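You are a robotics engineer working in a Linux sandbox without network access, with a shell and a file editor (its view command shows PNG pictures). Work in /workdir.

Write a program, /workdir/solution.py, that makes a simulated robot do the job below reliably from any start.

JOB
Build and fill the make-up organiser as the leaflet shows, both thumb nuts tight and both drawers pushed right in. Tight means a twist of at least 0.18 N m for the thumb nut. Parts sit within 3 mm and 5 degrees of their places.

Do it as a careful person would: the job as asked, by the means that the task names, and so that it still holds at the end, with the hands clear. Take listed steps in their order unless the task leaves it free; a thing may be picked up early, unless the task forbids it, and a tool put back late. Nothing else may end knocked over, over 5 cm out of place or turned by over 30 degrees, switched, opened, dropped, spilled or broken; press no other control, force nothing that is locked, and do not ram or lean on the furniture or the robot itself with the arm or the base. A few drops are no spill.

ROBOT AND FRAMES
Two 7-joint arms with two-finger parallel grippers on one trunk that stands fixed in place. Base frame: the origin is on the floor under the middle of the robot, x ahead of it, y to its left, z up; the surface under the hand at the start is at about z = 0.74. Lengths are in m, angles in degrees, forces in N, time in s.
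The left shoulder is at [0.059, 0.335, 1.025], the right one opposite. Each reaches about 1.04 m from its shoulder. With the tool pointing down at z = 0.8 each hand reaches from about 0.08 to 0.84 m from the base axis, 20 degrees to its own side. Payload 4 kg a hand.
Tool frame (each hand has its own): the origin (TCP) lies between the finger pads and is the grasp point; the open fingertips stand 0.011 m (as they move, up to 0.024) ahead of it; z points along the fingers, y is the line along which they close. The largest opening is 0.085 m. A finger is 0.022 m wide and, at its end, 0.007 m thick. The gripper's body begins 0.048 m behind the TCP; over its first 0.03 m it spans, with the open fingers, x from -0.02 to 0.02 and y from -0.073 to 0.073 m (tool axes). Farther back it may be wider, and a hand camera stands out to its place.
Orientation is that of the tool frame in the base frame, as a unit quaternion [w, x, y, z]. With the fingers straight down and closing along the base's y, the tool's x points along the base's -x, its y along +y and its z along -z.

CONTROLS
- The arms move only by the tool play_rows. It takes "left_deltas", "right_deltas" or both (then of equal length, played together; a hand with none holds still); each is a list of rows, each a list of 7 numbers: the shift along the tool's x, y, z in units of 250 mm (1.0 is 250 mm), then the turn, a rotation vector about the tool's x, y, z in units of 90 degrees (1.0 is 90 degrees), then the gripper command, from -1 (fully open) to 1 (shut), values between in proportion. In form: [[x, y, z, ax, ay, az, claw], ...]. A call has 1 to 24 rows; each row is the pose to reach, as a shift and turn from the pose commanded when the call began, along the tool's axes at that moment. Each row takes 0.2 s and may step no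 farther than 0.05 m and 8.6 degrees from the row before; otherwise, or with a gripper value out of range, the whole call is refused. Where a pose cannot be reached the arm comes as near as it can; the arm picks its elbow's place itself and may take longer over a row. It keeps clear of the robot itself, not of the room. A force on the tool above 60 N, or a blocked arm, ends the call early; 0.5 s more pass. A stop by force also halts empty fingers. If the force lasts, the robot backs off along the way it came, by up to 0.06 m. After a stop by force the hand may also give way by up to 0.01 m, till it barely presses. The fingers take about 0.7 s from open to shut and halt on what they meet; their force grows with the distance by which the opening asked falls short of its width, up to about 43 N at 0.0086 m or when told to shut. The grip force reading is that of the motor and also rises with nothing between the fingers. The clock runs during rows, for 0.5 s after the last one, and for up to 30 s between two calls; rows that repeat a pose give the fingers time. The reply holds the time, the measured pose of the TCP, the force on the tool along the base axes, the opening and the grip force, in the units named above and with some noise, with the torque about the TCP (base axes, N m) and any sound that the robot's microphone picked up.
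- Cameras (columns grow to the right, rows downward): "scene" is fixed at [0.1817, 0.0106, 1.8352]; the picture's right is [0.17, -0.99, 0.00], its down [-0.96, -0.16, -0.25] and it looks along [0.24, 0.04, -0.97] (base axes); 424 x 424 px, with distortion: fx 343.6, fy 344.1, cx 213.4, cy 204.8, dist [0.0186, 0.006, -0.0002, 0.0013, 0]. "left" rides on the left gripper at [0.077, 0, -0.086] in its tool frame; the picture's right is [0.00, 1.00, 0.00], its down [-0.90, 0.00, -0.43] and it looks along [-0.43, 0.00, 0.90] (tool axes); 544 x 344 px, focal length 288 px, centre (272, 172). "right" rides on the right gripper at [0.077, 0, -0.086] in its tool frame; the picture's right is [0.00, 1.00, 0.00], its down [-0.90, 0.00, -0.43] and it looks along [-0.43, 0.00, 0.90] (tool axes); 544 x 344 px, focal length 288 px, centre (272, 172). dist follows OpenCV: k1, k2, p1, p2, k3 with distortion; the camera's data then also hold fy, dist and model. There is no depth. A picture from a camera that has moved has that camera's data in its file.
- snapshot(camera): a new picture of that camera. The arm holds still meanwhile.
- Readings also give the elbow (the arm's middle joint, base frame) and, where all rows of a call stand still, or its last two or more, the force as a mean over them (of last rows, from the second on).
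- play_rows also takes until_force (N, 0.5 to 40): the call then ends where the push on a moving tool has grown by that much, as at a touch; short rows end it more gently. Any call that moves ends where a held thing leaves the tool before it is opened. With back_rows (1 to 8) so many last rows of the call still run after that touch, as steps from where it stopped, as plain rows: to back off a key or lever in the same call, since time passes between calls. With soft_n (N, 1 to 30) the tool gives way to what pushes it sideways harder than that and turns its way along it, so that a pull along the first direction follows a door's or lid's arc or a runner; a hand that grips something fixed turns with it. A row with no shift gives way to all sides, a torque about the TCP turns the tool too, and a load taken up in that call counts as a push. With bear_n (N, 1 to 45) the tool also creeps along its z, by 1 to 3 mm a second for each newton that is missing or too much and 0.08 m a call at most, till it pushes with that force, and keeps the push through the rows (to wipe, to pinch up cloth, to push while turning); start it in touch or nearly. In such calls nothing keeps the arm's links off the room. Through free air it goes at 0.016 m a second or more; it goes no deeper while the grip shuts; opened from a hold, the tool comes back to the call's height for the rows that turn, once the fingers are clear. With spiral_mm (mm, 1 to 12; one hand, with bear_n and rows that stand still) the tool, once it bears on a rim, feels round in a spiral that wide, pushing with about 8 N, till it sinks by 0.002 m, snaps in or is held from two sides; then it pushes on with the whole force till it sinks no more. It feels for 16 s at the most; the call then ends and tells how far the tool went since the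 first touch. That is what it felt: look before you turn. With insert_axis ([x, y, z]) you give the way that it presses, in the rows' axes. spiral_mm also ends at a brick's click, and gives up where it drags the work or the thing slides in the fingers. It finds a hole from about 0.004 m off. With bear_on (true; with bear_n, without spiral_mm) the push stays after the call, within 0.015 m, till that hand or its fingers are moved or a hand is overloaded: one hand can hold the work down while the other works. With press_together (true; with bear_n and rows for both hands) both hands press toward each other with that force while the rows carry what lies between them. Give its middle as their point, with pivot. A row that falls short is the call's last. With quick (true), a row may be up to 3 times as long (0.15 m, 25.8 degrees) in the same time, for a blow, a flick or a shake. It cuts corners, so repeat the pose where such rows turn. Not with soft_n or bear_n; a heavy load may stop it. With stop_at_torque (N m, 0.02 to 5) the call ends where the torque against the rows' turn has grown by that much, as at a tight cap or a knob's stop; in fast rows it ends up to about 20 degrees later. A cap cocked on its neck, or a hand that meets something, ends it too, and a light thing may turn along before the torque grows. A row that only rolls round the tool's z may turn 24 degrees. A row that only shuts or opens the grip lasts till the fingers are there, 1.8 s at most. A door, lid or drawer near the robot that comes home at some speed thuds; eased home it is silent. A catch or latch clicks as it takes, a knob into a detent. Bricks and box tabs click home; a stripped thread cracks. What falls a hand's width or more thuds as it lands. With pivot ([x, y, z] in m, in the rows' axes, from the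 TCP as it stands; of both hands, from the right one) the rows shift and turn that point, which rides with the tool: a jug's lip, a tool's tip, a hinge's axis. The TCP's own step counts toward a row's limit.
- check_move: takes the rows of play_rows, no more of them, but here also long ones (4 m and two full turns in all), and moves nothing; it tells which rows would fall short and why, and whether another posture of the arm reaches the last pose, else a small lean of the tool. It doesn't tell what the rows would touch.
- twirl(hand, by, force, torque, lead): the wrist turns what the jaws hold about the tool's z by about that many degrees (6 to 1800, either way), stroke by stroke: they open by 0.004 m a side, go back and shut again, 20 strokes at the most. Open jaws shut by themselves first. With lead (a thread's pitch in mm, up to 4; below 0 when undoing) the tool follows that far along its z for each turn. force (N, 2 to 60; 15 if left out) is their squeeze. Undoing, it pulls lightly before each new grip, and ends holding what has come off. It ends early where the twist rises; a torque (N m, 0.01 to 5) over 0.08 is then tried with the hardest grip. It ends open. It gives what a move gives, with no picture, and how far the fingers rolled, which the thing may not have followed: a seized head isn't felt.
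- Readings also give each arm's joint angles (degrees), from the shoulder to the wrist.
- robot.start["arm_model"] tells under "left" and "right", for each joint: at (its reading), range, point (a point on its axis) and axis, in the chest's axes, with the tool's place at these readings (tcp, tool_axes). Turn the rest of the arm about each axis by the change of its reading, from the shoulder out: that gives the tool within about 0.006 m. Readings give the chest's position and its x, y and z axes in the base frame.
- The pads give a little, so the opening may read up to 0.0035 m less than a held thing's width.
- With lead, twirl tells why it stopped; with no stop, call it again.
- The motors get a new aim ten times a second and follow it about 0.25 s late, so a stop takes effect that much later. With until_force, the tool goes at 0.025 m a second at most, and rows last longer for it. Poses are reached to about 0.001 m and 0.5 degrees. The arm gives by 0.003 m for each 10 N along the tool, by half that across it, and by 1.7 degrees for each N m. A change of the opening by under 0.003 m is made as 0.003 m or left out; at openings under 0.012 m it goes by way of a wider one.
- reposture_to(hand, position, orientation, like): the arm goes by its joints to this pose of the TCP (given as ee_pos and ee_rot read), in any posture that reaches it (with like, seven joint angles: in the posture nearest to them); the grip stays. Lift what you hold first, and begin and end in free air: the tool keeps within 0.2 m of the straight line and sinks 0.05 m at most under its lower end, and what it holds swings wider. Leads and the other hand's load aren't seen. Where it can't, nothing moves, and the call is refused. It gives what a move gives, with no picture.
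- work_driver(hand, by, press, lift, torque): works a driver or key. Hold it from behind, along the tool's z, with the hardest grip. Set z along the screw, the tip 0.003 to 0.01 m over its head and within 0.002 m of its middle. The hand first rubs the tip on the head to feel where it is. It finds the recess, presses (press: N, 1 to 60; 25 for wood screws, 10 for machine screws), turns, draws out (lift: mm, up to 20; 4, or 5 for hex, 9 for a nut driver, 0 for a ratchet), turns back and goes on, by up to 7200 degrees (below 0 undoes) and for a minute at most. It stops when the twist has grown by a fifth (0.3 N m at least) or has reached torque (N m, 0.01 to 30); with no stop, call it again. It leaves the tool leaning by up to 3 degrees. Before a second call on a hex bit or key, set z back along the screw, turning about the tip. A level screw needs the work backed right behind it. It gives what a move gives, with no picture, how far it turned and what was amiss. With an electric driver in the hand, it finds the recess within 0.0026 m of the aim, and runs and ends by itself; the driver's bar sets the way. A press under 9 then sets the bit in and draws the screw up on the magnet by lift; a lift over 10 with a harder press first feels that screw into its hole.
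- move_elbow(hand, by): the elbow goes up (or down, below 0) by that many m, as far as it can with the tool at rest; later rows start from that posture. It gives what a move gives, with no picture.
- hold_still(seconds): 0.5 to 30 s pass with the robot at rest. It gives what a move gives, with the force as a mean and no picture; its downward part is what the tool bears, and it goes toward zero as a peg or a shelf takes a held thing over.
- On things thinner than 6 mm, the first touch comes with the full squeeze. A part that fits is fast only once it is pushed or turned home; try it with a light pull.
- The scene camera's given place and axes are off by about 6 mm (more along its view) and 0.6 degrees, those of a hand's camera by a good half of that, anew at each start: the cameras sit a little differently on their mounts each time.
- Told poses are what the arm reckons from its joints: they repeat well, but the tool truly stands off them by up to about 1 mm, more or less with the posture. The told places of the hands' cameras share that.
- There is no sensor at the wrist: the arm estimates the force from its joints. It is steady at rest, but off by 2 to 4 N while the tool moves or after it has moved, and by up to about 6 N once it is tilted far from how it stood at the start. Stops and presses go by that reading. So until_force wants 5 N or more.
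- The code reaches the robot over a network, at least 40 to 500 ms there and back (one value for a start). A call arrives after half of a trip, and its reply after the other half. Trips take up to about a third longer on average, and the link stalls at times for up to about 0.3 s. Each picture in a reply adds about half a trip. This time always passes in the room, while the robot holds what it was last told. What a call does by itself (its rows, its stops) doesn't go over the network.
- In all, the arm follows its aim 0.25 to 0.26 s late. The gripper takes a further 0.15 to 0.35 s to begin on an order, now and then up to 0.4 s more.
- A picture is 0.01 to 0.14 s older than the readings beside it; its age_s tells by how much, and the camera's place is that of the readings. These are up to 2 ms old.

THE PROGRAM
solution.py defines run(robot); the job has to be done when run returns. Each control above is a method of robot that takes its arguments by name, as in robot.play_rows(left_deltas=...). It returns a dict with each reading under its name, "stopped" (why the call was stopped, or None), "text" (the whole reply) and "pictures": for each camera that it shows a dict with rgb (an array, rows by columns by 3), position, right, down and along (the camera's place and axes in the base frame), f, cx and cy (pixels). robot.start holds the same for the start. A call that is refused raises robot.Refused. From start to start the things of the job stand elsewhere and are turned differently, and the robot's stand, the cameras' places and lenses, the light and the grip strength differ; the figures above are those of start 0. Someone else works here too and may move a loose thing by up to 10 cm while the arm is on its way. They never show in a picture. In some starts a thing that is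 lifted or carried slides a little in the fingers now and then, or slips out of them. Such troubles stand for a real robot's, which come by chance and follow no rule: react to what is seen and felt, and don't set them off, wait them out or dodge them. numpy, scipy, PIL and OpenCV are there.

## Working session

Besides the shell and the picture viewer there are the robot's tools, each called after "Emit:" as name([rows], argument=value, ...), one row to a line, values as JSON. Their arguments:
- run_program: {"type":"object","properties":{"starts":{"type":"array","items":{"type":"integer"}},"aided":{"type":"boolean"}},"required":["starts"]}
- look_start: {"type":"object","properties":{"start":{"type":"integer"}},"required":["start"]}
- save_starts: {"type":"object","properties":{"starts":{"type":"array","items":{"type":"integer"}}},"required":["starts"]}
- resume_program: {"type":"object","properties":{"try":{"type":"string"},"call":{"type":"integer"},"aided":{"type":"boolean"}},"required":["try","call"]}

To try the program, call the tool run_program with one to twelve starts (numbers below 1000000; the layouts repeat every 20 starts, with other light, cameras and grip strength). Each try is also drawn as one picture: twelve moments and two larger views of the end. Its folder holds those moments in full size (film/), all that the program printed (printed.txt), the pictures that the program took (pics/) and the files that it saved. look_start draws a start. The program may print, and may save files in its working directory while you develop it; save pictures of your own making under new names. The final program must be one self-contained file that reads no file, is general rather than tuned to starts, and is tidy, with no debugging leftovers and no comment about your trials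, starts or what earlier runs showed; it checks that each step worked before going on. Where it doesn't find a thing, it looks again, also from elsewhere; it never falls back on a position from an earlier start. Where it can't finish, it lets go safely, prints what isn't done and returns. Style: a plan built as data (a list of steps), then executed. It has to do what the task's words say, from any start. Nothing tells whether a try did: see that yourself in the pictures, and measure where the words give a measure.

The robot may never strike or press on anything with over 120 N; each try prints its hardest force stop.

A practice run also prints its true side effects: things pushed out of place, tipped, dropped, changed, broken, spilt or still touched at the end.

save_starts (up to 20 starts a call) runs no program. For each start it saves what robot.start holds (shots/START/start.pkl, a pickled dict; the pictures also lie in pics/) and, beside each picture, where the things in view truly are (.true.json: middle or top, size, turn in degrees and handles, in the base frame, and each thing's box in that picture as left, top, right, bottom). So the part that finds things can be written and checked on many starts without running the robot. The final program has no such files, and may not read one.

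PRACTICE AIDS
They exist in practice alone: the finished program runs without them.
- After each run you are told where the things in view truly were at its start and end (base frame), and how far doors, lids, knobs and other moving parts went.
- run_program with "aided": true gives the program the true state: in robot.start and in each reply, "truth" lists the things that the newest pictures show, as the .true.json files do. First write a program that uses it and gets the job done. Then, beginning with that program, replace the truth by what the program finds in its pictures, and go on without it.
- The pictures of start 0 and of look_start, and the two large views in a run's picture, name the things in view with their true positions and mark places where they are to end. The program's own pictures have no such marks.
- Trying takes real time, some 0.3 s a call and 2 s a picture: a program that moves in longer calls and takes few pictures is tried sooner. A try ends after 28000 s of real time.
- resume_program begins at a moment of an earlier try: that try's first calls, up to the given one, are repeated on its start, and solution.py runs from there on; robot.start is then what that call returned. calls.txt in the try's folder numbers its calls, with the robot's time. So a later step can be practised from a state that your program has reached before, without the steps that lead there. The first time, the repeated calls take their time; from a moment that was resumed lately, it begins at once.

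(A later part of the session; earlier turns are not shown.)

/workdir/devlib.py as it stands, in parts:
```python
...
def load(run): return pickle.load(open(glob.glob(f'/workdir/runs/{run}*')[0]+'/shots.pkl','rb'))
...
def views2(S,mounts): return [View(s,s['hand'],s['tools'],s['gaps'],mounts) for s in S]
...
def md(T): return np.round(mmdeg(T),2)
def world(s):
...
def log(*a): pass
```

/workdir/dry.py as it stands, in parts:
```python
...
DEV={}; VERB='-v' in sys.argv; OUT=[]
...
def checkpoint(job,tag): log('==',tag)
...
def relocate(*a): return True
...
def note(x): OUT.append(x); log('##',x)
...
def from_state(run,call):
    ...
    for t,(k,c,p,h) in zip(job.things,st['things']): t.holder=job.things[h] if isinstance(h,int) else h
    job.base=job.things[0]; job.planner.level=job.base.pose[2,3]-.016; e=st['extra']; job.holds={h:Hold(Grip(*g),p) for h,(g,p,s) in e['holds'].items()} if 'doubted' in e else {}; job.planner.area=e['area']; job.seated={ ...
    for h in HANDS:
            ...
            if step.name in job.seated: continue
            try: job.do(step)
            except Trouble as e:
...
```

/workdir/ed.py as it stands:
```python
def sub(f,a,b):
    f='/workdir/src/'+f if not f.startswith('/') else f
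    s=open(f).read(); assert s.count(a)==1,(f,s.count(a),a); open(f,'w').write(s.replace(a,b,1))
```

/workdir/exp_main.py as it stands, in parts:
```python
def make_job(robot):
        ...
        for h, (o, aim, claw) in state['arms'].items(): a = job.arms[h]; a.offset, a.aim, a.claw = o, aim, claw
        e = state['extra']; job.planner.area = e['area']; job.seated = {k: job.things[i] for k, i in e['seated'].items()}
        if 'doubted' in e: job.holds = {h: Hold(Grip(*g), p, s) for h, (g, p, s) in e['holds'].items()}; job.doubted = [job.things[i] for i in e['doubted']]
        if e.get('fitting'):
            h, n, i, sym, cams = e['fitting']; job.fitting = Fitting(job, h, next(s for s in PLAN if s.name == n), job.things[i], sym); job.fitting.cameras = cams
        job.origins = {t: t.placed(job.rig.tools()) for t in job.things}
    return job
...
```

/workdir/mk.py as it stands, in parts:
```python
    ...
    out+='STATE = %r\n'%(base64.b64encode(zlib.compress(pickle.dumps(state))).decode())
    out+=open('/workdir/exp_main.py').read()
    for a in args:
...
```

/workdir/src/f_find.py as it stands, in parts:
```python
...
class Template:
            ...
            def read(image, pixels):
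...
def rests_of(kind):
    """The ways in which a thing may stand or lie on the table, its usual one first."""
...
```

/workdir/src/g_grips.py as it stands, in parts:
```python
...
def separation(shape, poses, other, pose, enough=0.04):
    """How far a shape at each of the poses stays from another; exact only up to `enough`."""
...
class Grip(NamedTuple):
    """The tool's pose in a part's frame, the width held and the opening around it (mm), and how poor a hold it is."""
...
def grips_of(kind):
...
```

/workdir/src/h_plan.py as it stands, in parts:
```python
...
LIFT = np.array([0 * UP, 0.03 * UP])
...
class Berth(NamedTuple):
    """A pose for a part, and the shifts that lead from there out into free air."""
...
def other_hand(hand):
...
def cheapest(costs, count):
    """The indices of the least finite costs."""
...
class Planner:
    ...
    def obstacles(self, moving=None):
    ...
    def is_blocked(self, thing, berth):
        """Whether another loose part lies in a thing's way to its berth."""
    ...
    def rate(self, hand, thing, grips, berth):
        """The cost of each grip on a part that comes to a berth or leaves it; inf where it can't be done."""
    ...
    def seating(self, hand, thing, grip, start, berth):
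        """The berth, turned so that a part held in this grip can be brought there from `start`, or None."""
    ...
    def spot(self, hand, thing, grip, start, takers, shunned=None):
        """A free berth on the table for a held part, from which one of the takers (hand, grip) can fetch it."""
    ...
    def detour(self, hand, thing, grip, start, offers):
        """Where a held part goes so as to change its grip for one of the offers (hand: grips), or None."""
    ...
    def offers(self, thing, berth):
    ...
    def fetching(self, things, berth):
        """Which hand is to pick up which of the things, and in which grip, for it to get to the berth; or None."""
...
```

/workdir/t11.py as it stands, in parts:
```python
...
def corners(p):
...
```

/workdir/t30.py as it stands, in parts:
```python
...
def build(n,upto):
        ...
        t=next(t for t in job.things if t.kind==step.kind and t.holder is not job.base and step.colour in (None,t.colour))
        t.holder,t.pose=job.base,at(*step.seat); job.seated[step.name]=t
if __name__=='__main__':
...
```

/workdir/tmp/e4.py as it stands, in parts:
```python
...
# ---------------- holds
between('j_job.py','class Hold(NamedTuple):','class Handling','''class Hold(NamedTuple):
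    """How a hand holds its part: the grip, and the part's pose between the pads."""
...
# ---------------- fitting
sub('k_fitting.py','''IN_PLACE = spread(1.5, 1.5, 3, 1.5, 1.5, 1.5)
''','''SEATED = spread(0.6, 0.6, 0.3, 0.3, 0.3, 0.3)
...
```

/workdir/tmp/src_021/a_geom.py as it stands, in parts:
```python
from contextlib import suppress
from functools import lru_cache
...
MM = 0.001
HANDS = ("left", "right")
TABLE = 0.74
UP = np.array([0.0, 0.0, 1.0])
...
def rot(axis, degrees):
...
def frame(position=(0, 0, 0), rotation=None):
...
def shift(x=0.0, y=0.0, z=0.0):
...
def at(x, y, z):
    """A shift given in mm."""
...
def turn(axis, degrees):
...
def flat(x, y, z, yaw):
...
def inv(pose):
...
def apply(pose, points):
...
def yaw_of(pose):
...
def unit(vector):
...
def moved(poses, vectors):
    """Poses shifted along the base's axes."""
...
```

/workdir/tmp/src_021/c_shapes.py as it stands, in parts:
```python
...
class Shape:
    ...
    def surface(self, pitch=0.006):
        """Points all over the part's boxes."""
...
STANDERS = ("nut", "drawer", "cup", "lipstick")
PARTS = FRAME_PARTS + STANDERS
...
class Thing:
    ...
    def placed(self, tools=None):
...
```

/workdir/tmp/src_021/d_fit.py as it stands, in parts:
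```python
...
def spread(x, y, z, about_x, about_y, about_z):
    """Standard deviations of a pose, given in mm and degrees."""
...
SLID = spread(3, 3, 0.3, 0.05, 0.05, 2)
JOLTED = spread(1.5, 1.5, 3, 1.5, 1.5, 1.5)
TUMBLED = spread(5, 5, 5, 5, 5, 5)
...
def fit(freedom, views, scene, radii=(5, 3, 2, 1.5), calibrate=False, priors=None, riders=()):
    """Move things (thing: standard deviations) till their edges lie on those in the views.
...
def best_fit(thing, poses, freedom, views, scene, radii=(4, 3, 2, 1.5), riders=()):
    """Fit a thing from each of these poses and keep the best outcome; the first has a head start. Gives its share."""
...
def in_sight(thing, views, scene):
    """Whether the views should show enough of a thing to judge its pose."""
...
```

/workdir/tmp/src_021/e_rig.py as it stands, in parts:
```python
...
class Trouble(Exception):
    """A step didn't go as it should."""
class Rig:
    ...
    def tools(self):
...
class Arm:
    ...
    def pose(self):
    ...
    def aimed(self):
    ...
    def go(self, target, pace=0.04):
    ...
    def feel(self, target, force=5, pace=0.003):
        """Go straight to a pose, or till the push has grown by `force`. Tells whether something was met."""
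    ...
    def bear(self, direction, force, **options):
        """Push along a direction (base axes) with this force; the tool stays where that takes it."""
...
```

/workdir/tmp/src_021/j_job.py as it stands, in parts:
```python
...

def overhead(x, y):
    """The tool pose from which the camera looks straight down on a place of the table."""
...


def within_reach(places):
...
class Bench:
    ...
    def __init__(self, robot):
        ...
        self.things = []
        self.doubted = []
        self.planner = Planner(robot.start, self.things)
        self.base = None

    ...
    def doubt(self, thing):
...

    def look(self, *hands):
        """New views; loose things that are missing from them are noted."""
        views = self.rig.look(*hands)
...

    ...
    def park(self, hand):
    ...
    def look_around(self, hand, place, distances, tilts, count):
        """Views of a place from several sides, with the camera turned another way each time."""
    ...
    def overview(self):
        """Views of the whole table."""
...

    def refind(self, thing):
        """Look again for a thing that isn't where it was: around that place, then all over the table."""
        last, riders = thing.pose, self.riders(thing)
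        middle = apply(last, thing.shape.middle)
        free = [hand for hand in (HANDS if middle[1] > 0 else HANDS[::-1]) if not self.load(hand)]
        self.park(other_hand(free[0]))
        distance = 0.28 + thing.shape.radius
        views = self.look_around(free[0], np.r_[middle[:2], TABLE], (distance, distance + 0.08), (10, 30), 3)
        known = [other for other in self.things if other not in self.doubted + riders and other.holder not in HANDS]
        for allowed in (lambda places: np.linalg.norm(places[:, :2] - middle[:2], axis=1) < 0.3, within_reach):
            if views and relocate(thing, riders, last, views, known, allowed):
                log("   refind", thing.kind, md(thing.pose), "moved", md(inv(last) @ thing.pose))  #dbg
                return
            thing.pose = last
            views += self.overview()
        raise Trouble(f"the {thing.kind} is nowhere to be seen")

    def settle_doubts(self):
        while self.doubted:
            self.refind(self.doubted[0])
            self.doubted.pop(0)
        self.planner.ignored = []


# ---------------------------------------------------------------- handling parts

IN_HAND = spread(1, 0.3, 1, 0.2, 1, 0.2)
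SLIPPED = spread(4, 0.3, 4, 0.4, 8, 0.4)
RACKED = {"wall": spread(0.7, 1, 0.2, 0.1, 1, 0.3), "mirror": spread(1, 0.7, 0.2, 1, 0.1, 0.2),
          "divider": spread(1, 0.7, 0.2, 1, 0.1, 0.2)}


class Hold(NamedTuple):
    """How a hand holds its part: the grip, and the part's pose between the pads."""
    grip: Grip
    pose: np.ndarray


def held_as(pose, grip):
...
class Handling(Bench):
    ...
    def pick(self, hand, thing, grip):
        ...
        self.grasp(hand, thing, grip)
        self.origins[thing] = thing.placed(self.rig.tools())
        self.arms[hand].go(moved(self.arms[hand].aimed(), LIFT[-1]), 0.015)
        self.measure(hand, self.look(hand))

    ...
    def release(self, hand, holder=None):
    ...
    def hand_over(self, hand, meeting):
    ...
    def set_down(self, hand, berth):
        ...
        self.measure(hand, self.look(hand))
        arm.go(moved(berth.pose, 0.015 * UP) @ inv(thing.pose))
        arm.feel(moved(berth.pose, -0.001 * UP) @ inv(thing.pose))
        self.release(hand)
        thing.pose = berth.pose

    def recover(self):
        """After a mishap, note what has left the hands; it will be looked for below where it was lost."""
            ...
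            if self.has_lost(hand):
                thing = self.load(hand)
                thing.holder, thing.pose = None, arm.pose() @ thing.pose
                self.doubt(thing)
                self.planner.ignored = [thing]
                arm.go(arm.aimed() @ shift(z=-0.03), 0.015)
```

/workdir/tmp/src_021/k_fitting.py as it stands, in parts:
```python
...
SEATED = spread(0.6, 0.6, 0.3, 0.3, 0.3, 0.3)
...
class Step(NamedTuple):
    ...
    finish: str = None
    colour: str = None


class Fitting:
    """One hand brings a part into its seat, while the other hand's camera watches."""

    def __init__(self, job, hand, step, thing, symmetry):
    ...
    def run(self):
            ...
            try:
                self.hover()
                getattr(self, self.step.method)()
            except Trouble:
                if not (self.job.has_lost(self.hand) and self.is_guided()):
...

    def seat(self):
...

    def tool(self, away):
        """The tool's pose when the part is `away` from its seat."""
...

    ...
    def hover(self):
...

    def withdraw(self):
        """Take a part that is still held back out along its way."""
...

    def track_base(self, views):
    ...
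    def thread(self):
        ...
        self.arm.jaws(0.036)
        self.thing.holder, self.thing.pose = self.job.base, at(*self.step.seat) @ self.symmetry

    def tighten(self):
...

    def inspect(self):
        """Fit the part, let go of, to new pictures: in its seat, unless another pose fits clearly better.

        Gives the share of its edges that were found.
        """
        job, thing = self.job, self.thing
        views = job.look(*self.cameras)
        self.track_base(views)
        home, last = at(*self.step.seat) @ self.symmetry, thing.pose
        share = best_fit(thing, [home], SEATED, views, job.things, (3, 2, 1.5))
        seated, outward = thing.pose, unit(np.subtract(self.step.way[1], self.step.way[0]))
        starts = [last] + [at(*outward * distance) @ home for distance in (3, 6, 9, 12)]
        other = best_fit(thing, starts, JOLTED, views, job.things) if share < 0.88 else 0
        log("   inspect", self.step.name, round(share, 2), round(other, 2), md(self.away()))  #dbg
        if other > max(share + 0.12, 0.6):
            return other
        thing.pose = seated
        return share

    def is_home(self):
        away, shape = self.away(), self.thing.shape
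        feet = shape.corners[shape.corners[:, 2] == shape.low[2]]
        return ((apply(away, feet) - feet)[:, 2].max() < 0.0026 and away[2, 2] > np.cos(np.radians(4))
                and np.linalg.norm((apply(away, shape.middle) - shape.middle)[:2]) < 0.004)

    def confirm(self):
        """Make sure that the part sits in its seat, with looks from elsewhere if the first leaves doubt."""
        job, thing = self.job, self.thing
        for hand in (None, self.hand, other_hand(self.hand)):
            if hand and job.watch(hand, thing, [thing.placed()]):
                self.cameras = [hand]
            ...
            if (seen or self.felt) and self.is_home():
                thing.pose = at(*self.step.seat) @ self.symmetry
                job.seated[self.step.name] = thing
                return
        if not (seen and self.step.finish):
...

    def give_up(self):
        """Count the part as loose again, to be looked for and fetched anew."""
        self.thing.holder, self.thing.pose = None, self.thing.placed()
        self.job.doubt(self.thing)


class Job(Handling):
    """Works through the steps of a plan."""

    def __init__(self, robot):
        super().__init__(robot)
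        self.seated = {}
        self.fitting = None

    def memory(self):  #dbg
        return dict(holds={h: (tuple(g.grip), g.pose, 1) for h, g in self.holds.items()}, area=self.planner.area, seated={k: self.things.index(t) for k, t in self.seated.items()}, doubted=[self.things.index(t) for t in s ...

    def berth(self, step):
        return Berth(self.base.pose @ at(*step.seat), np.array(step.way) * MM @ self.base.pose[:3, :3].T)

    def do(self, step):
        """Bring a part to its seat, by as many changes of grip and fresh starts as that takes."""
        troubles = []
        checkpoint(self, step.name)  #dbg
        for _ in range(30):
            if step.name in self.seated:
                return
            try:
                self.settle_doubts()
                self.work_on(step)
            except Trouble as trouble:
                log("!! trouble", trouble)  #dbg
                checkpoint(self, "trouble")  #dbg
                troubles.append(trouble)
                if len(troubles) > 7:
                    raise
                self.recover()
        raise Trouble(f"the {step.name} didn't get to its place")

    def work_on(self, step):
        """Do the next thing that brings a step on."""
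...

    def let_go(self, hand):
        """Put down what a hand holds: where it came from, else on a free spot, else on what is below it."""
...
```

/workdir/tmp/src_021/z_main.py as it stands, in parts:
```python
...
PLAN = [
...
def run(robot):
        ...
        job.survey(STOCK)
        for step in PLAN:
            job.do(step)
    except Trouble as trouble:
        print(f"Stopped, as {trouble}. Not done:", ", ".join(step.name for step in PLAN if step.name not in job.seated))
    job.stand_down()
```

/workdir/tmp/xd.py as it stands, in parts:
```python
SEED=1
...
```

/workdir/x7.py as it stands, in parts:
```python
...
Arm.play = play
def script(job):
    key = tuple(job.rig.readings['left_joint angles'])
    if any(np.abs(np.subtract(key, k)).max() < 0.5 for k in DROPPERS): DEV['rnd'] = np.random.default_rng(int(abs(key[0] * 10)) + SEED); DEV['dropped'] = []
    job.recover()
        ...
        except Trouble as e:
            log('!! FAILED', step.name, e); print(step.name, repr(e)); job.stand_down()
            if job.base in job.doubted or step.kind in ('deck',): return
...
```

```bash
cd /workdir && cat > t36.py <<'E'
from devlib import *
for a in sys.argv[1:]:
    run,call=a.split(':')[:2]; call=int(call); S=load(run)
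    i=max(i for i,s in enumerate(S) if s['call']<=call); n=int((a.split(':')+[3])[2]); S3=S[i-n+1:i+1]; th=world(S[i+1]); V=views2(S3,S3[0]['mounts']); base=th[0]; out=[]
    walls=[t for t in th if t.kind=='wall' and t.holder is base]; sb=fit({base:SLID},V,th,(4,3,2,1.5),riders=walls)[base]
    for t in sorted(walls,key=lambda t:t.pose[0,3]):
        if not in_sight(t,V,th): out.append('-'); continue
        home=t.pose; s=best_fit(t,[home],spread(.6,.6,.3,.3,1,.3),V,th,(3,2,1.5)); o=best_fit(t,[home@at(0,0,d)@turn('y',a) for d in (0,3.5,7) for a in (0,-4,4)],TUMBLED,V,th); out.append('%.2f/%.2f %s'%(s,o,np.round(md(inv(home)@t.pose)).astype(int).tolist())); t.pose=home
    print(a,'%.2f'%sb,out,flush=True)
E
OMP_NUM_THREADS=1 python t36.py 021_start11:188 021_start11:264 021_start11:300:2 021_start11:396 021_start8:239 021_start8:303 021_start10:132 021_start9:410 021_start9:540
```

```text
021_start11:188 0.94 ['0.92/0.92 [0, 0, 0, 0, 0, 0]', '0.92/0.92 [0, 0, 0, 0, 0, 0]', '0.93/0.93 [0, 0, 0, 0, 0, 0]']
021_start11:264 0.88 ['0.94/0.95 [0, 1, -1, 1, 0, 0]', '0.94/0.94 [0, 0, -1, 0, 0, 0]', '0.84/0.84 [0, 0, 0, 0, 0, 0]', '0.52/0.52 [0, 1, 2, 2, -5, -1]']
021_start11:300:2 0.85 ['0.97/0.98 [0, -1, -2, 0, 0, 0]', '0.96/0.96 [0, 0, -1, 1, 0, 0]', '0.91/0.92 [1, 1, -2, 0, 0, 0]', '0.48/0.94 [0, 0, -1, 1, -5, 0]']
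021_start11:396 0.74 ['0.24/0.33 [2, 2, 8, 0, -7, 3]', '0.93/0.92 [0, 0, 0, 0, 0, 0]', '0.94/0.94 [0, 1, 0, 0, 0, 0]', '0.96/0.97 [1, 0, 7, -1, -2, 0]']
021_start8:239 0.92 ['0.92/0.93 [0, 0, 0, 0, 0, 0]', '0.93/0.93 [0, 0, 0, 0, 0, 0]', '0.93/0.94 [0, 0, 0, 0, 0, 0]', '0.93/0.93 [0, 0, 1, 0, 0, 0]']
021_start8:303 0.89 ['0.90/0.90 [2, 0, 0, 0, 1, 0]', '0.88/0.88 [2, 0, 1, 0, 0, 0]', '0.89/0.89 [1, 1, 2, 1, 0, 0]', '0.88/0.87 [1, 0, 2, 0, 0, 0]']
021_start10:132 0.95 ['0.93/0.92 [0, 0, 0, 0, 0, 0]']
021_start9:410 0.92 ['0.99/1.00 [2, 1, 8, 1, -2, 0]', '0.93/0.91 [0, 1, 1, 1, 0, 0]', '0.94/0.94 [0, 0, 0, 0, 0, 0]']
021_start9:540 0.91 ['0.89/0.89 [0, 0, 0, 0, 0, 0]', '0.88/0.87 [-1, -1, 2, 0, 0, -1]', '0.96/0.97 [-1, 2, -3, 0, 1, 6]']
```

```bash
cd /workdir && cat > t37.py <<'E'
from devlib import *
for run in sys.argv[1:]:
    S=load(run); L=open(f'runs/{run}/log.txt').read().split('\n'); out=[]
    for k,l in enumerate(L):
        if 'checkpoint held wall' in l or 'checkpoint held mirror' in l:
            m=next((x for x in L[k:] if 'measure' in x),None)
            if not m: continue
            call=int(m.split('|')[0]); n=int(m.split()[3]); i=max(i for i,s in enumerate(S) if s['call']<=call); S3=S[i-n+1:i+1]
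            if i+1>=len(S): continue
            th=world(S[i+1]); V=views2(S3,S3[0]['mounts']); base=th[0]; walls=[t for t in th if t.kind=='wall' and t.holder is base]; fit({base:SLID},V,th,(4,3,2,1.5),riders=walls)
            for t in walls:
                if not in_sight(t,V,th): continue
                home=t.pose; out.append(best_fit(t,[home],spread(.6,.6,.3,.3,.7,.3),V,th,(3,2,1.5))); t.pose=home
    print(run,len(out),np.sort(out)[:4],flush=True)
E
OMP_NUM_THREADS=1 python t37.py $(cd runs; ls -d 021_start{14,2,3,4,13,9,8} 020_* 019_*)
```

```text
019_start1 9 [0.805 0.89  0.894 0.899]
019_start6 10 [0.857 0.858 0.859 0.861]
020_start12 10 [0.767 0.803 0.812 0.842]
020_start15 9 [0.871 0.911 0.917 0.922]
020_start17 9 [0.818 0.848 0.857 0.863]
020_start2 9 [0.869 0.885 0.887 0.908]
020_start6 9 [0.827 0.847 0.872 0.879]
020_start7 9 [0.807 0.838 0.847 0.85 ]
021_start13 10 [0.822 0.853 0.857 0.866]
021_start14 7 [0.617 0.81  0.843 0.873]
021_start2 9 [0.872 0.877 0.884 0.903]
021_start3 9 [0.803 0.813 0.855 0.869]
021_start4 10 [0.899 0.905 0.906 0.906]
021_start8 13 [0.818 0.828 0.853 0.866]
021_start9 6 [0.818 0.888 0.928 0.929]
```

```bash
cd /workdir && python - <<'E'
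from ed import sub
s=open('src/j_job.py').read()
a=s.index('    def refind(self, thing):'); b=s.index('# ---------------------------------------------------------------- handling parts')
s=s[:a]+'''    def refind(self, thing):
        """Look again for a thing: around where it was, then all over the table. Gives the views, if they show it."""
        last, riders = thing.pose, self.riders(thing)
        middle = apply(last, thing.shape.middle)
        free = [hand for hand in (HANDS if middle[1] > 0 else HANDS[::-1]) if not self.load(hand)]
        self.park(other_hand(free[0]))
        distance = 0.28 + thing.shape.radius
        views = self.look_around(free[0], np.r_[middle[:2], TABLE], (distance, distance + 0.08), (10, 30), 3)
        known = [other for other in self.things if other not in self.doubted + riders and other.holder not in HANDS]
        for radius in (0.3, np.inf):
            if radius > 1:
                views += self.overview()
            if views and relocate(thing, riders, last, views, known, lambda places: (
                    within_reach(places) & (np.linalg.norm(places[:, :2] - middle[:2], axis=1) < radius))):
                log("   refind", thing.kind, md(thing.pose), "moved", md(inv(last) @ thing.pose))  #dbg
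                return views
            thing.pose = last
        return []

    def settle_doubts(self):
        """Find the things that are in doubt. A part that can't be found is left out till it is needed."""
        while self.doubted:
            thing = self.doubted[0]
            views = self.refind(thing)
            if thing is self.base and not views:
                raise Trouble("the base is nowhere to be seen")
            self.doubted.pop(0)
            if thing.kind in PARTS and not views:
                log("!! missing", thing.kind)  #dbg
                self.things.remove(thing)
                self.missing.append(thing)
            for rider in self.riders(thing) if thing is not self.base else []:
                if not views or best_fit(rider, [rider.pose], RACKED[rider.kind], views, self.things) < 0.45:
                    self.lose(rider)
        self.planner.ignored = []


'''+s[b:]
open('src/j_job.py','w').write(s)
sub('j_job.py','''        self.doubted = []
''','''        self.doubted, self.strays, self.missing = [], [], []
''')
sub('j_job.py','''    def look(self, *hands):
        """New views; loose''','''    def lose(self, thing):
        """Count a part as lying about, to be looked for and fetched anew."""
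        thing.holder, thing.pose = None, thing.placed(self.rig.tools())
        self.strays.append(thing)
        self.doubt(thing)

    def look(self, *hands):
        """New views; loose''')
sub('j_job.py','''RACKED = {"wall": spread(0.7, 1, 0.2, 0.1, 1, 0.3), "mirror": spread(1, 0.7, 0.2, 1, 0.1, 0.2),
          "divider": spread(1, 0.7, 0.2, 1, 0.1, 0.2)}
''','')
sub('j_job.py','''def overhead(x, y):''','''RACKED = {"wall": spread(0.7, 1, 0.2, 0.1, 1, 0.3), "mirror": spread(1, 0.7, 0.2, 1, 0.1, 0.2),
          "divider": spread(1, 0.7, 0.2, 1, 0.1, 0.2)}


def overhead(x, y):''')
sub('j_job.py','''        self.origins[thing] = thing.placed(self.rig.tools())
''','''        if thing.kind in STANDERS or thing not in self.origins:
            self.origins[thing] = thing.placed(self.rig.tools())
''')
sub('j_job.py','''        arm.go(moved(berth.pose, 0.015 * UP) @ inv(thing.pose))
        arm.feel(moved(berth.pose, -0.001 * UP) @ inv(thing.pose))
        self.release(hand)
''','''        arm.go(moved(berth.pose, 0.024 * UP) @ inv(thing.pose))
        arm.feel(moved(berth.pose, -0.001 * UP) @ inv(thing.pose))
        if (arm.pose() @ thing.pose - berth.pose)[2, 3] > 0.003:
            arm.bear(-UP, 6, spiral_mm=2)
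        self.release(hand)
''')
sub('j_job.py','''                thing = self.load(hand)
                thing.holder, thing.pose = None, arm.pose() @ thing.pose
                self.doubt(thing)
                self.planner.ignored = [thing]
                arm.go(arm.aimed() @ shift(z=-0.03), 0.015)
''','''                self.planner.ignored = [self.load(hand)]
                self.lose(self.load(hand))
                with suppress(Trouble):
                    arm.go(arm.aimed() @ shift(z=-0.03), 0.015)
''')
# fitting
sub('k_fitting.py','''    colour: str = None

''','''    colour: str = None

    def takes(self, thing):
        return thing.kind == self.kind and self.colour in (None, thing.colour)

''')
sub('k_fitting.py','''                self.hover()
''','''                self.hover()
                self.review_walls()
''')
sub('k_fitting.py','''    def withdraw(self):''','''    def review_walls(self):
        """Make sure that the walls stand as they were put, as long as no panel holds them."""
        job, walls = self.job, list(self.job.seated.values())
        if walls and all(wall.thing.kind == "wall" for wall in walls):
            views = job.look(*self.cameras)
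            self.track_base(views)
            for wall in walls:
                if job.strays.count(wall.thing) < 3 and in_sight(wall.thing, views, job.things):
                    if wall.judge(views) < 0.45 or not wall.is_home():
                        wall.give_up()
                        raise Trouble(f"{wall.step.name} doesn't stand as it was put")
                    wall.thing.pose = wall.home()

    def withdraw(self):''')
sub('k_fitting.py','''    def tool(self, away):''','''    def home(self):
        """The part's pose on the base once it is in its seat."""
        return at(*self.step.seat) @ self.symmetry

    def tool(self, away):''')
sub('k_fitting.py','''self.job.base, at(*self.step.seat) @ self.symmetry
''','''self.job.base, self.home()
''')
s=open('src/k_fitting.py').read()
a=s.index('    def inspect(self):'); b=s.index('    def confirm(self):')
s=s[:a]+'''    def inspect(self):
        views = self.job.look(*self.cameras)
        self.track_base(views)
        return self.judge(views)

    def judge(self, views):
        """Fit the part, let go of, to views: in its seat, unless another pose fits clearly better.

        Gives the share of its edges that were found.
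        """
        thing, home, last = self.thing, self.home(), self.thing.pose
        share = best_fit(thing, [home], SEATED, views, self.job.things, (3, 2, 1.5))
        seated, outward = thing.pose, unit(np.subtract(self.step.way[1], self.step.way[0]))
        starts = [last] + [at(*outward * distance) @ home for distance in (3, 6, 9, 12)]
        starts += [home @ turn("y", lean) for lean in (-4, 4) if thing.kind == "wall"]
        other = best_fit(thing, starts, JOLTED, views, self.job.things) if share < 0.88 else 0
        log("   inspect", self.step.name, round(share, 2), round(other, 2), md(self.away()))  #dbg
        if other > max(share + 0.12, 0.6):
            return other
        thing.pose = seated
        return share

    def is_home(self):
        away, shape = self.away(), self.thing.shape
        feet = shape.corners[shape.corners[:, 2] == shape.low[2]]
        lean = 2.5 if self.thing.kind == "wall" else 4
        return ((apply(away, feet) - feet)[:, 2].max() < 0.0026 and away[2, 2] > np.cos(np.radians(lean))
                and np.linalg.norm((apply(away, shape.middle) - shape.middle)[:2]) < 0.004)

'''+s[b:]
a=s.index('    def give_up(self):'); b=s.index('    def let_go(self, hand):')
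s=s[:a]+'''    def give_up(self):
        self.job.seated.pop(self.step.name, None)
        self.job.lose(self.thing)


class Job(Handling):
    """Works through the steps of a plan."""

    def __init__(self, robot):
        super().__init__(robot)
        self.seated = {}
        self.fitting = None

    def memory(self):  #dbg
        ix = lambda t: self.things.index(t) if t in self.things else None; ft = lambda f: (f.hand, f.step.name, ix(f.thing), f.symmetry, f.cameras)  #dbg
        return dict(holds={h: (tuple(g.grip), g.pose, 1) for h, g in self.holds.items()}, area=self.planner.area, seated={k: ix(f.thing) for k, f in self.seated.items()}, doubted=[ix(t) for t in self.doubted], strays=[ix(t) for t in self.strays], origins={ix(t): p for t, p in self.origins.items()}, fitting=self.fitting and ft(self.fitting))  #dbg

    def left_of(self, plan):
        return [step for step in plan if step.name not in self.seated]

    def carry_out(self, plan):
        """Work on the first step that isn't done, by as many changes of grip and fresh starts as it takes."""
        effort = Counter()
        while self.left_of(plan):
            step = self.left_of(plan)[0]
            if not effort[step]: checkpoint(self, step.name)  #dbg
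            effort[step] += 1
            if effort[step] > 60:
                raise Trouble(f"the {step.name} doesn't get to its place")
            try:
                self.settle_doubts()
                self.work_on(step)
            except Trouble as trouble:
                log("!! trouble", trouble)  #dbg
                checkpoint(self, "trouble")  #dbg
                effort[step] += 4
                if effort[step] > 56:
                    raise
                self.recover()

    def work_on(self, step):
        """Do the next thing that brings a step on."""
        if self.fitting and self.fitting.step is step and self.fitting.thing.holder is self.base:
            return self.fitting.run()
        berth = Berth(self.base.pose @ at(*step.seat), np.array(step.way) * MM @ self.base.pose[:3, :3].T)
        hand = next((hand for hand in HANDS if self.load(hand)), None)
        if hand is None:
            return self.fetch(step, berth)
        thing = self.load(hand)
        if not step.takes(thing) or self.planner.is_blocked(thing, berth):
            return self.put_aside(hand) if thing.kind in STANDERS else self.let_go(hand)
        grip, start = self.holds[hand].grip._replace(pose=inv(thing.pose)), thing.placed(self.rig.tools())
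        target = (self.planner.seating(hand, thing, grip, start, berth)
                  or self.planner.detour(hand, thing, grip, start, self.planner.offers(thing, berth)))
        if target is None:
            self.let_go(hand)
            raise Trouble(f"the {step.kind} can't be brought to its place in this grip")
        if isinstance(target, Meeting):
            self.hand_over(hand, target)
        elif target.way is LIFT:
            self.set_down(hand, target)
        else:
            checkpoint(self, "held " + step.name)  #dbg
            self.fitting = Fitting(self, hand, step, thing, inv(berth.pose) @ target.pose)
            self.fitting.run()

    def fetch(self, step, berth):
        """Pick up a part for a step, one that has gone astray first; else what is in its way."""
        loose = [thing for thing in self.things if step.takes(thing) and thing.holder is not self.base]
        if not loose:
            thing = next(thing for thing in self.missing if step.takes(thing))
            self.missing.remove(thing)
            self.things.append(thing)
            self.doubt(thing)
            raise Trouble(f"the {step.kind} is nowhere to be seen")
        for group in [[thing] for thing in loose if thing in self.strays] + [loose]:
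            choice = self.planner.fetching(group, berth) or self.clearing(group[0], berth)
            if choice:
                return self.pick(*choice)
        self.doubt(loose[0].holder or loose[0])
        raise Trouble(f"there is no way to bring a {step.kind} to its place")

    def clearing(self, thing, berth):
        """Which hand is to pick up which loose thing that keeps a part from its seat, and in which grip; or None."""
        planner, ends = self.planner, (thing.placed(), berth.pose)
        loose = [other for other in self.things if other.holder is None and other.kind in STANDERS and other is not thing]
        loose.sort(key=lambda other: min(separation(other.shape, other.pose[None], thing.shape, end, 1)[0] for end in ends))
        planner.ignored, culprits = loose[:5], []
        for other in loose[:5][::-1] if planner.fetching([thing], berth) else []:
            planner.ignored.remove(other)
            if not planner.fetching([thing], berth):
                planner.ignored.append(other)
                culprits.append(other)
        planner.ignored = []
        for other in culprits:
            grips = grips_of(other.kind)
            costs = np.array([planner.rate(hand, other, grips, Berth(other.pose, LIFT)) for hand in HANDS])
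            for side, index in cheapest(costs, 1):
                return HANDS[side], other, grips[index]
        return None

    def put_aside(self, hand):
        """Stand what a hand holds on a free spot, well away from the organiser and from where it stood."""
        thing = self.load(hand)
        grip, start = self.holds[hand].grip._replace(pose=inv(thing.pose)), thing.placed(self.rig.tools())
        shunned = np.vstack([apply(self.base.pose, [(x, -0.07, 0) for x in (-0.12, 0, 0.12)]), self.origins[thing][:3, 3]])
        berth = self.planner.spot(hand, thing, grip, start, [(hand, grip)], shunned)
        if berth is None:
            raise Trouble(f"there is no free spot for the {thing.kind}")
        self.set_down(hand, berth)

'''+s[b:]
open('src/k_fitting.py','w').write(s)
sub('k_fitting.py','''                thing.pose = at(*self.step.seat) @ self.symmetry
                job.seated[self.step.name] = thing
''','''                thing.pose = self.home()
                job.seated[self.step.name] = self
''')
sub('a_geom.py','from contextlib','from collections import Counter\nfrom contextlib')
sub('z_main.py','''        for step in PLAN:
            job.do(step)
    except Trouble as trouble:
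        print(f"Stopped, as {trouble}. Not done:", ", ".join(step.name for step in PLAN if step.name not in job.seated))
    job.stand_down()''','''        job.carry_out(PLAN)
    except Exception as trouble:
        print(f"Stopped: {trouble}. Not done:", ", ".join(step.name for step in job.left_of(PLAN)))
    job.stand_down()''')
# dev tools
s=open('exp_main.py').read()
s=s.replace("job.seated = {k: job.things[i] for k, i in e['seated'].items()}","job.seated = {k: Fitting(job, 'left', p, job.things[i], inv(at(*p.seat)) @ job.things[i].pose) for k, i in e['seated'].items() for p in PLAN if p.name == k}; job.strays = [job.things[i] for i in e.get('strays', []) if i is not None]")
s=s.replace("Hold(Grip(*g), p, s)","Hold(Grip(*g), p)").replace("job.origins = {t: t.placed(job.rig.tools()) for t in job.things}","job.origins = {job.things[i]: p for i, p in e.get('origins', {}).items() if i is not None}")
s=s.replace("""        for step in PLAN:
            if step.name not in job.seated: job.do(step)
""","        job.carry_out(PLAN)\n").replace("print(step.name, repr(e))","print(job.left_of(PLAN)[0].name, repr(e))")
open('exp_main.py','w').write(s)
s=open('x7.py').read(); s=s[:s.index('def script')]+'''_script = None
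def prepare(job):
    key = tuple(job.rig.readings['left_joint angles'])
    if any(np.abs(np.subtract(key, k)).max() < 0.5 for k in DROPPERS): DEV['rnd'] = np.random.default_rng(int(abs(key[0] * 10)) + SEED); DEV['dropped'] = []
'''.replace('_script = None\n',''); open('x7.py','w').write(s)
s=open('exp_main.py').read().replace("def script(job):\n","def script(job):\n    globals().get('prepare', id)(job)\n"); open('exp_main.py','w').write(s)
s=open('dry.py').read()
s=s.replace("job.seated={k:job.things[i] for k,i in e['seated'].items()}","job.seated={k:Fitting(job,'left',p,job.things[i],inv(at(*p.seat))@job.things[i].pose) for k,i in e['seated'].items() for p in PLAN if p.name==k}; job.origins={t:t.placed(job.rig.tools()) for t in job.things}")
s=s.replace("try: job.do(step)","try: job.carry_out([step])").replace("job.seated[step.name]=t","job.seated[step.name]=Fitting(job,'left',step,t,np.eye(4))")
open('dry.py','w').write(s)
s=open('t30.py').read().replace("job.seated[step.name]=t","job.seated[step.name]=Fitting(job,'left',step,t,np.eye(4))"); open('t30.py','w').write(s)
E
cat mk.py; python - <<'E'
import pickle
for r in ('021_start8','021_start10'):
    st=pickle.load(open(f'/workdir/runs/{r}/states.pkl','rb')); print(r,[(k,v['tag']) for k,v in st.items()][-12:])
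E
```

```text
"""mk.py [experiment.py] [resume=TRY:CALL]  -> solution.py (dev build); mk.py final -> final build"""
import sys,glob,pickle,base64,zlib,re
src=''.join(open(f).read() for f in sorted(glob.glob('/workdir/src/*.py')))
args=sys.argv[1:]
if args==['final']:
    out='\n'.join(l for l in src.split('\n') if not l.rstrip().endswith('#dbg'))
    out=re.sub(r'\n{3,}(?=    )','\n\n',out)
else:
    out=src+open('/workdir/exp_lib.py').read()
    state=None
    for a in args:
        if a.startswith('resume='):
            run,call=a[7:].split(':'); S=pickle.load(open(glob.glob(f'/workdir/runs/{run}*')[0]+'/states.pkl','rb'))
            state=S[int(call)]; state['call']=int(call); print('resume at',state['tag'])
    out+='STATE = %r\n'%(base64.b64encode(zlib.compress(pickle.dumps(state))).decode())
    out+=open('/workdir/exp_main.py').read()
    for a in args:
        if a.endswith('.py'): out+=open(a).read()
open('/workdir/solution.py','w').write(out); compile(out,'solution.py','exec')
021_start8 [(251, 'held mirror panel'), (269, 'let go mirror panel'), (272, 'divider'), (285, 'held divider'), (289, 'trouble'), (303, 'trouble'), (313, 'trouble'), (323, 'trouble'), (334, 'trouble'), (344, 'trouble'), (354, 'trouble'), (365, 'trouble')]
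021_start10 [(88, 'held wall 1'), (100, 'let go wall 1'), (103, 'wall 2'), (114, 'held wall 2'), (118, 'trouble'), (222, 'trouble'), (322, 'trouble'), (424, 'trouble'), (525, 'trouble'), (629, 'trouble'), (735, 'trouble'), (842, 'trouble')]
```

```bash
cd /workdir && python - <<'E'
from ed import sub
sub('k_fitting.py','''        for group in [[thing] for thing in loose if thing in self.strays] + [loose]:
            choice = self.planner.fetching(group, berth) or self.clearing(group[0], berth)
''','''        for group in [[thing] for thing in loose if thing in self.strays] + [loose] + [[thing] for thing in loose]:
            choice = self.planner.fetching(group, berth) or len(group) == 1 and self.clearing(group[0], berth)
''')
E
cat > t38.py <<'E'
import sys; A=sys.argv[1:]; sys.argv=['x']
exec(open('dry.py').read().split("if __name__")[0])
def go(job,n=1):
    OUT.clear(); t0=time.time()
    try: job.carry_out(job.left_of(PLAN)[:n])
    except Trouble as e: note('!!')
    print(' '.join(OUT),'%.0fs'%(time.time()-t0),flush=True)
if __name__=='__main__':
    job=from_state('021_start8',303); t=[t for t in job.things if t.kind=='divider'][0]; job.strays.append(t)
    b=[t for t in job.things if t.colour=='black'][0]; b.pose=flat(.49,-.335,.74,0)
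    for h in HANDS: print(h,np.isfinite(job.planner.rate(h,t,grips_of('divider'),Berth(t.pose,LIFT))).sum())
    go(job)
    job=from_state('021_start10',118); t=job.load('left'); t.holder,t.pose=None,np.load('tmp/w10.npy'); job.strays.append(t); job.rig.robot.width['left']=0
    for h in HANDS: print(h,np.isfinite(job.planner.rate(h,t,grips_of('wall'),Berth(t.pose,LIFT))).sum())
    go(job)
    print({k:len(grips_of(k)) for k in PARTS})
E
OMP_NUM_THREADS=1 python t38.py
```

```text
left 0
right 1
Rdi (over) Ldi 1s
left 3
right 0
Lwa (over) Rwa 1s
{'wall': 106, 'mirror': 130, 'divider': 114, 'deck': 94, 'nut': 48, 'drawer': 232, 'cup': 208, 'lipstick': 152}
```

```bash
cd /workdir && cat > t39.py <<'E'
import sys; A=sys.argv[1:]
exec(open('t30.py').read().split("if __name__=='__main__':\n    job")[0])
def case(name,ri,seed):
    rnd=np.random.default_rng(seed); n=int(rnd.integers(20)); job,step=build(n,name)
    t=next(t for t in job.things if step.takes(t) and t.holder is not job.base); a=t.placed()[:3,3]; b=(job.base.pose@at(*step.seat))[:3,3]
    rests=rests_of(t.kind)+{'cup':[shift(z=.098)@turn('x',180)],'deck':[at(0,0,5)@turn('x',180)],'nut':[at(0,0,13)@turn('x',90)]}.get(t.kind,[]); rest=rests[ri]; job.origins[t]=t.placed()
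    for k in range(3000):
        p=a+(b-a)*rnd.random()+rnd.normal(0,.05+k*3e-5,3); P=flat(p[0],p[1],TABLE,rnd.uniform(0,360))@rest
        if apply(P,t.shape.corners)[:,0].min()>.28 and min(separation(t.shape,P[None],*o)[0] for o in job.planner.obstacles(t))>0: break
    t.holder,t.pose=None,P; job.strays.append(t); OUT.clear(); return job,step,t,n
if __name__=='__main__':
  N=int(A[0])
  for spec in A[1:]:
    name,ris=spec.split(':')
    for ri in map(int,ris):
        res=[]; t0=time.time()
        for seed in range(N):
            job,step,t,n=case(name,ri,seed); doubt=job.doubt
            def quitter(x): raise KeyError
            job.doubt=quitter
            try: job.carry_out([step]); ok=t.holder is job.base
            except (Trouble,KeyError): ok=False
            res.append(str(sum(o[0] in 'LR' for o in OUT)) if ok else 'X' if t.holder is not job.base and step.name not in job.seated else 'o')
        print(name,ri,''.join(res),'%.0fs'%(time.time()-t0),flush=True)
E
(OMP_NUM_THREADS=1 timeout 560 python t39.py 12 "wall 2:01" "mirror panel:01" "divider:0" "deck:12" "thumb nut 1:012" > tmp/a.txt &
OMP_NUM_THREADS=1 timeout 560 python t39.py 12 "drawer 1:01234" "cup 1:0123" "red lipstick:01" > tmp/b.txt; wait); cat tmp/a.txt tmp/b.txt
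```

```text
wall 2 0 ooooooooooo2 9s
wall 2 1 ooooooooooo2 10s
mirror panel 0 22XXXXX2X2X2 11s
mirror panel 1 2XX2X2X2XXXX 10s
divider 0 22XXXXXXXXX2 16s
deck 1 XXXXX1XX11X1 28s
deck 2 XXXXXXXXXXXX 30s
thumb nut 1 0 1111o1111211 32s
thumb nut 1 1 oooooooooooo 95s
thumb nut 1 2 oooooooooooo 103s
drawer 1 0 111111111111 13s
drawer 1 1 o2o2o2222222 33s
drawer 1 2 222111111121 24s
drawer 1 3 22112o121121 27s
drawer 1 4 oo2oo11ooo2o 22s
cup 1 0 111111111111 10s
cup 1 1 1o32112oX22o 29s
cup 1 2 222o1121X211 23s
cup 1 3 ooooXoooXooo 22s
red lipstick 0 111211111111 15s
red lipstick 1 22212212112X 37s
```

```bash
cd /workdir && cat > t40.py <<'E'
import sys; B=sys.argv[1:]
exec(open('t39.py').read().split("if __name__=='__main__':\n  N")[0])
for spec in B:
  name,ri=spec.split(':'); print(name,ri)
  for seed in range(8):
    job,step,t,n=case(name,int(ri),seed); P=job.planner; g=grips_of(t.kind); b=Berth(job.base.pose@at(*step.seat),np.array(step.way)*MM@job.base.pose[:3,:3].T)
    offers=P.offers(t,b); o=[]
    near=min((separation(t.shape,t.pose[None],x.shape,x.placed())[0],x.kind) for x in job.things if x is not t)
    for h in HANDS:
        take=P.rate(h,t,g,Berth(t.pose,LIFT)); ok=np.flatnonzero(np.isfinite(take))
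        m=[type(P.detour(h,t,g[i],moved(t.pose,LIFT[-1]),offers)).__name__[0] for i in ok[:4]]
        o.append('%s take %d offers %d %s'%(h[0],len(ok),len(offers[h]),''.join(m)))
    print('  ',n,md(t.pose)[:2],'%.0f %s'%(near[0]*1000,near[1]),o,P.is_blocked(t,b))
E
OMP_NUM_THREADS=1 python t40.py "wall 2:0" "divider:0" "mirror panel:0" deck:1 deck:2
```

```text
wall 2 0
   17 [510.6 203.3] 3 base ['l take 0 offers 50 ', 'r take 0 offers 56 '] False
   9 [573.2  42.8] 3 base ['l take 0 offers 29 ', 'r take 0 offers 56 '] False
   16 [558.4 109.1] 3 base ['l take 0 offers 31 ', 'r take 0 offers 51 '] False
   16 [628.9 193.3] 3 base ['l take 0 offers 31 ', 'r take 0 offers 51 '] False
   14 [568.4 136.9] 3 base ['l take 0 offers 47 ', 'r take 0 offers 44 '] False
   13 [539.9 212.3] 2 base ['l take 0 offers 50 ', 'r take 0 offers 48 '] False
   8 [649.  208.7] 2 base ['l take 0 offers 21 ', 'r take 0 offers 44 '] False
   18 [540.7  89.1] 3 base ['l take 0 offers 48 ', 'r take 0 offers 54 '] False
divider 0
   17 [504.2 -71.5] 3 base ['l take 4 offers 12 MMMM', 'r take 4 offers 12 MMMM'] False
   9 [524.7 -43.7] 3 base ['l take 2 offers 12 MM', 'r take 3 offers 12 MMM'] False
   16 [534.5  76.7] 3 base ['l take 0 offers 12 ', 'r take 0 offers 12 '] False
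   16 [632.7 108. ] 3 base ['l take 0 offers 12 ', 'r take 0 offers 12 '] False
   14 [678.8  59. ] 3 base ['l take 0 offers 12 ', 'r take 0 offers 12 '] False
   13 [481.8  65.3] 3 base ['l take 0 offers 12 ', 'r take 0 offers 12 '] False
   8 [527.6  83.9] 2 base ['l take 0 offers 12 ', 'r take 0 offers 12 '] False
   18 [520.1  16.4] 3 base ['l take 0 offers 12 ', 'r take 0 offers 12 '] False
mirror panel 0
   17 [574.4 -70.1] 3 base ['l take 2 offers 56 MM', 'r take 4 offers 48 MMMM'] False
   9 [678.3  34.5] 2 base ['l take 4 offers 58 MMMM', 'r take 4 offers 37 MMMM'] False
   16 [636.8  18.1] 3 base ['l take 0 offers 50 ', 'r take 0 offers 32 '] False
   16 [478.6 124.2] 0 deck rest ['l take 0 offers 50 ', 'r take 0 offers 32 '] False
   14 [559.9 -90.6] 0 deck rest ['l take 0 offers 48 ', 'r take 0 offers 28 '] False
   13 [483.8  24. ] 3 base ['l take 0 offers 56 ', 'r take 0 offers 32 '] False
   8 [521.4  86.3] 2 base ['l take 0 offers 46 ', 'r take 0 offers 30 '] False
   18 [656.2  21. ] 3 base ['l take 0 offers 44 ', 'r take 2 offers 34 MM'] False
deck 1
   17 [408.    5.1] 3 base ['l take 0 offers 48 ', 'r take 0 offers 44 '] False
   9 [492.9  92.3] 2 base ['l take 0 offers 48 ', 'r take 0 offers 40 '] False
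   16 [531.   86.2] 2 base ['l take 0 offers 48 ', 'r take 0 offers 48 '] False
   16 [526.8  53.5] 3 base ['l take 0 offers 48 ', 'r take 0 offers 48 '] False
   14 [565.8 122.7] 3 base ['l take 0 offers 48 ', 'r take 0 offers 44 '] False
   13 [419.5 158.7] 0 deck rest ['l take 2 offers 48 MM', 'r take 0 offers 44 '] False
   8 [523.9  87.4] 2 base ['l take 0 offers 48 ', 'r take 0 offers 48 '] False
   18 [558.1  19.4] 3 base ['l take 0 offers 48 ', 'r take 0 offers 48 '] False
deck 2
   17 [408.    5.1] 3 base ['l take 0 offers 48 ', 'r take 0 offers 44 '] False
   9 [492.9  92.3] 2 base ['l take 0 offers 48 ', 'r take 0 offers 40 '] False
   16 [531.   86.2] 2 base ['l take 0 offers 48 ', 'r take 0 offers 48 '] False
   16 [526.8  53.5] 3 base ['l take 0 offers 48 ', 'r take 0 offers 48 '] False
   14 [565.8 122.7] 3 base ['l take 0 offers 48 ', 'r take 0 offers 44 '] False
   13 [419.5 158.7] 0 deck rest ['l take 0 offers 48 ', 'r take 0 offers 44 '] False
   8 [523.9  87.4] 2 base ['l take 0 offers 48 ', 'r take 0 offers 48 '] False
   18 [558.1  19.4] 3 base ['l take 0 offers 48 ', 'r take 0 offers 48 '] False
```

```bash
cd /workdir && python - <<'E'
s=open('t39.py').read()
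a=s.index('    for k in range(3000):'); b=s.index('    t.holder,t.pose=None,P')
s=s[:a]+'''    H=np.full((500,900),TABLE)
    for shape,pose in job.planner.obstacles(t):
        q=apply(pose,shape.surface(.0015)); np.maximum.at(H,((q[:,0]/.002).astype(int).clip(0,499),((q[:,1]+.9)/.002).astype(int).clip(0,899)),q[:,2])
    H=cv2.dilate(H,np.ones((2,2))); pts=apply(rest,t.shape.surface(.003)); c=apply(rest,t.shape.middle); pts=pts-c
    from scipy.optimize import minimize
    while 1:
        p=a+(b-a)*rnd.random()+rnd.normal(0,.045,3); yaw=rnd.uniform(0,360) if t.shape.radius<.1 else yaw_of(t.placed())+rnd.normal(0,35)
        def R(v): return Rotation.from_rotvec([v[0],v[1],0]).as_matrix()@rot('z',yaw)
        def height(v):
            q=pts@R(v).T+[p[0]+v[2]*.1,p[1]+v[3]*.1,0]; return (H[(q[:,0]/.002).astype(int).clip(0,499),((q[:,1]+.9)/.002).astype(int).clip(0,899)]-q[:,2]).max()
        v=np.zeros(4); best=height(v)
        for k in range(1500):
            w=v+rnd.normal(0,.03 if k<1000 else .004,4)*(rnd.random(4)<.6); h=height(w)
            if h<best-.03*np.linalg.norm(w[2:]-v[2:]): v,best=w,h
        P=frame((p[0]+v[2]*.1,p[1]+v[3]*.1,best),R(v))@shift(*-c)@rest
        if np.linalg.norm(v[:2])<.9 and best<TABLE+(.1 if t.shape.radius>.07 else c[2]+.02): break
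'''+s[b:]
s=s.replace("else 'X' if t.holder is not job.base and step.name not in job.seated else 'o')","else 'X')")
open('t39.py','w').write(s)
E
(OMP_NUM_THREADS=1 timeout 560 python t39.py 16 "wall 2:01" "mirror panel:01" "divider:0" "deck:12" "thumb nut 1:0" > tmp/a.txt &
OMP_NUM_THREADS=1 timeout 560 python t39.py 16 "drawer 1:01234" "cup 1:0123" "red lipstick:01" > tmp/b.txt; wait); cat tmp/a.txt tmp/b.txt
```

```text
wall 2 0 22X2XX222XX222X2 80s
wall 2 1 22X2X2222X222222 41s
mirror panel 0 212222222222X222 27s
mirror panel 1 2222222222222222 30s
divider 0 2222222222222222 33s
deck 1 11111X2111111211 28s
deck 2 XXXXXXXXXXXXXXXX 44s
thumb nut 1 0 1111X11112111121 57s
drawer 1 0 1111111111112111 26s
drawer 1 1 XXX2X222X22X2222 47s
drawer 1 2 2121111111221211 37s
drawer 1 3 22112X12212X2X2X 230s
drawer 1 4 X12XX21X2X2XXXX2 99s
cup 1 0 1111111111111111 25s
cup 1 1 113XX12X1221XX2X 52s
```

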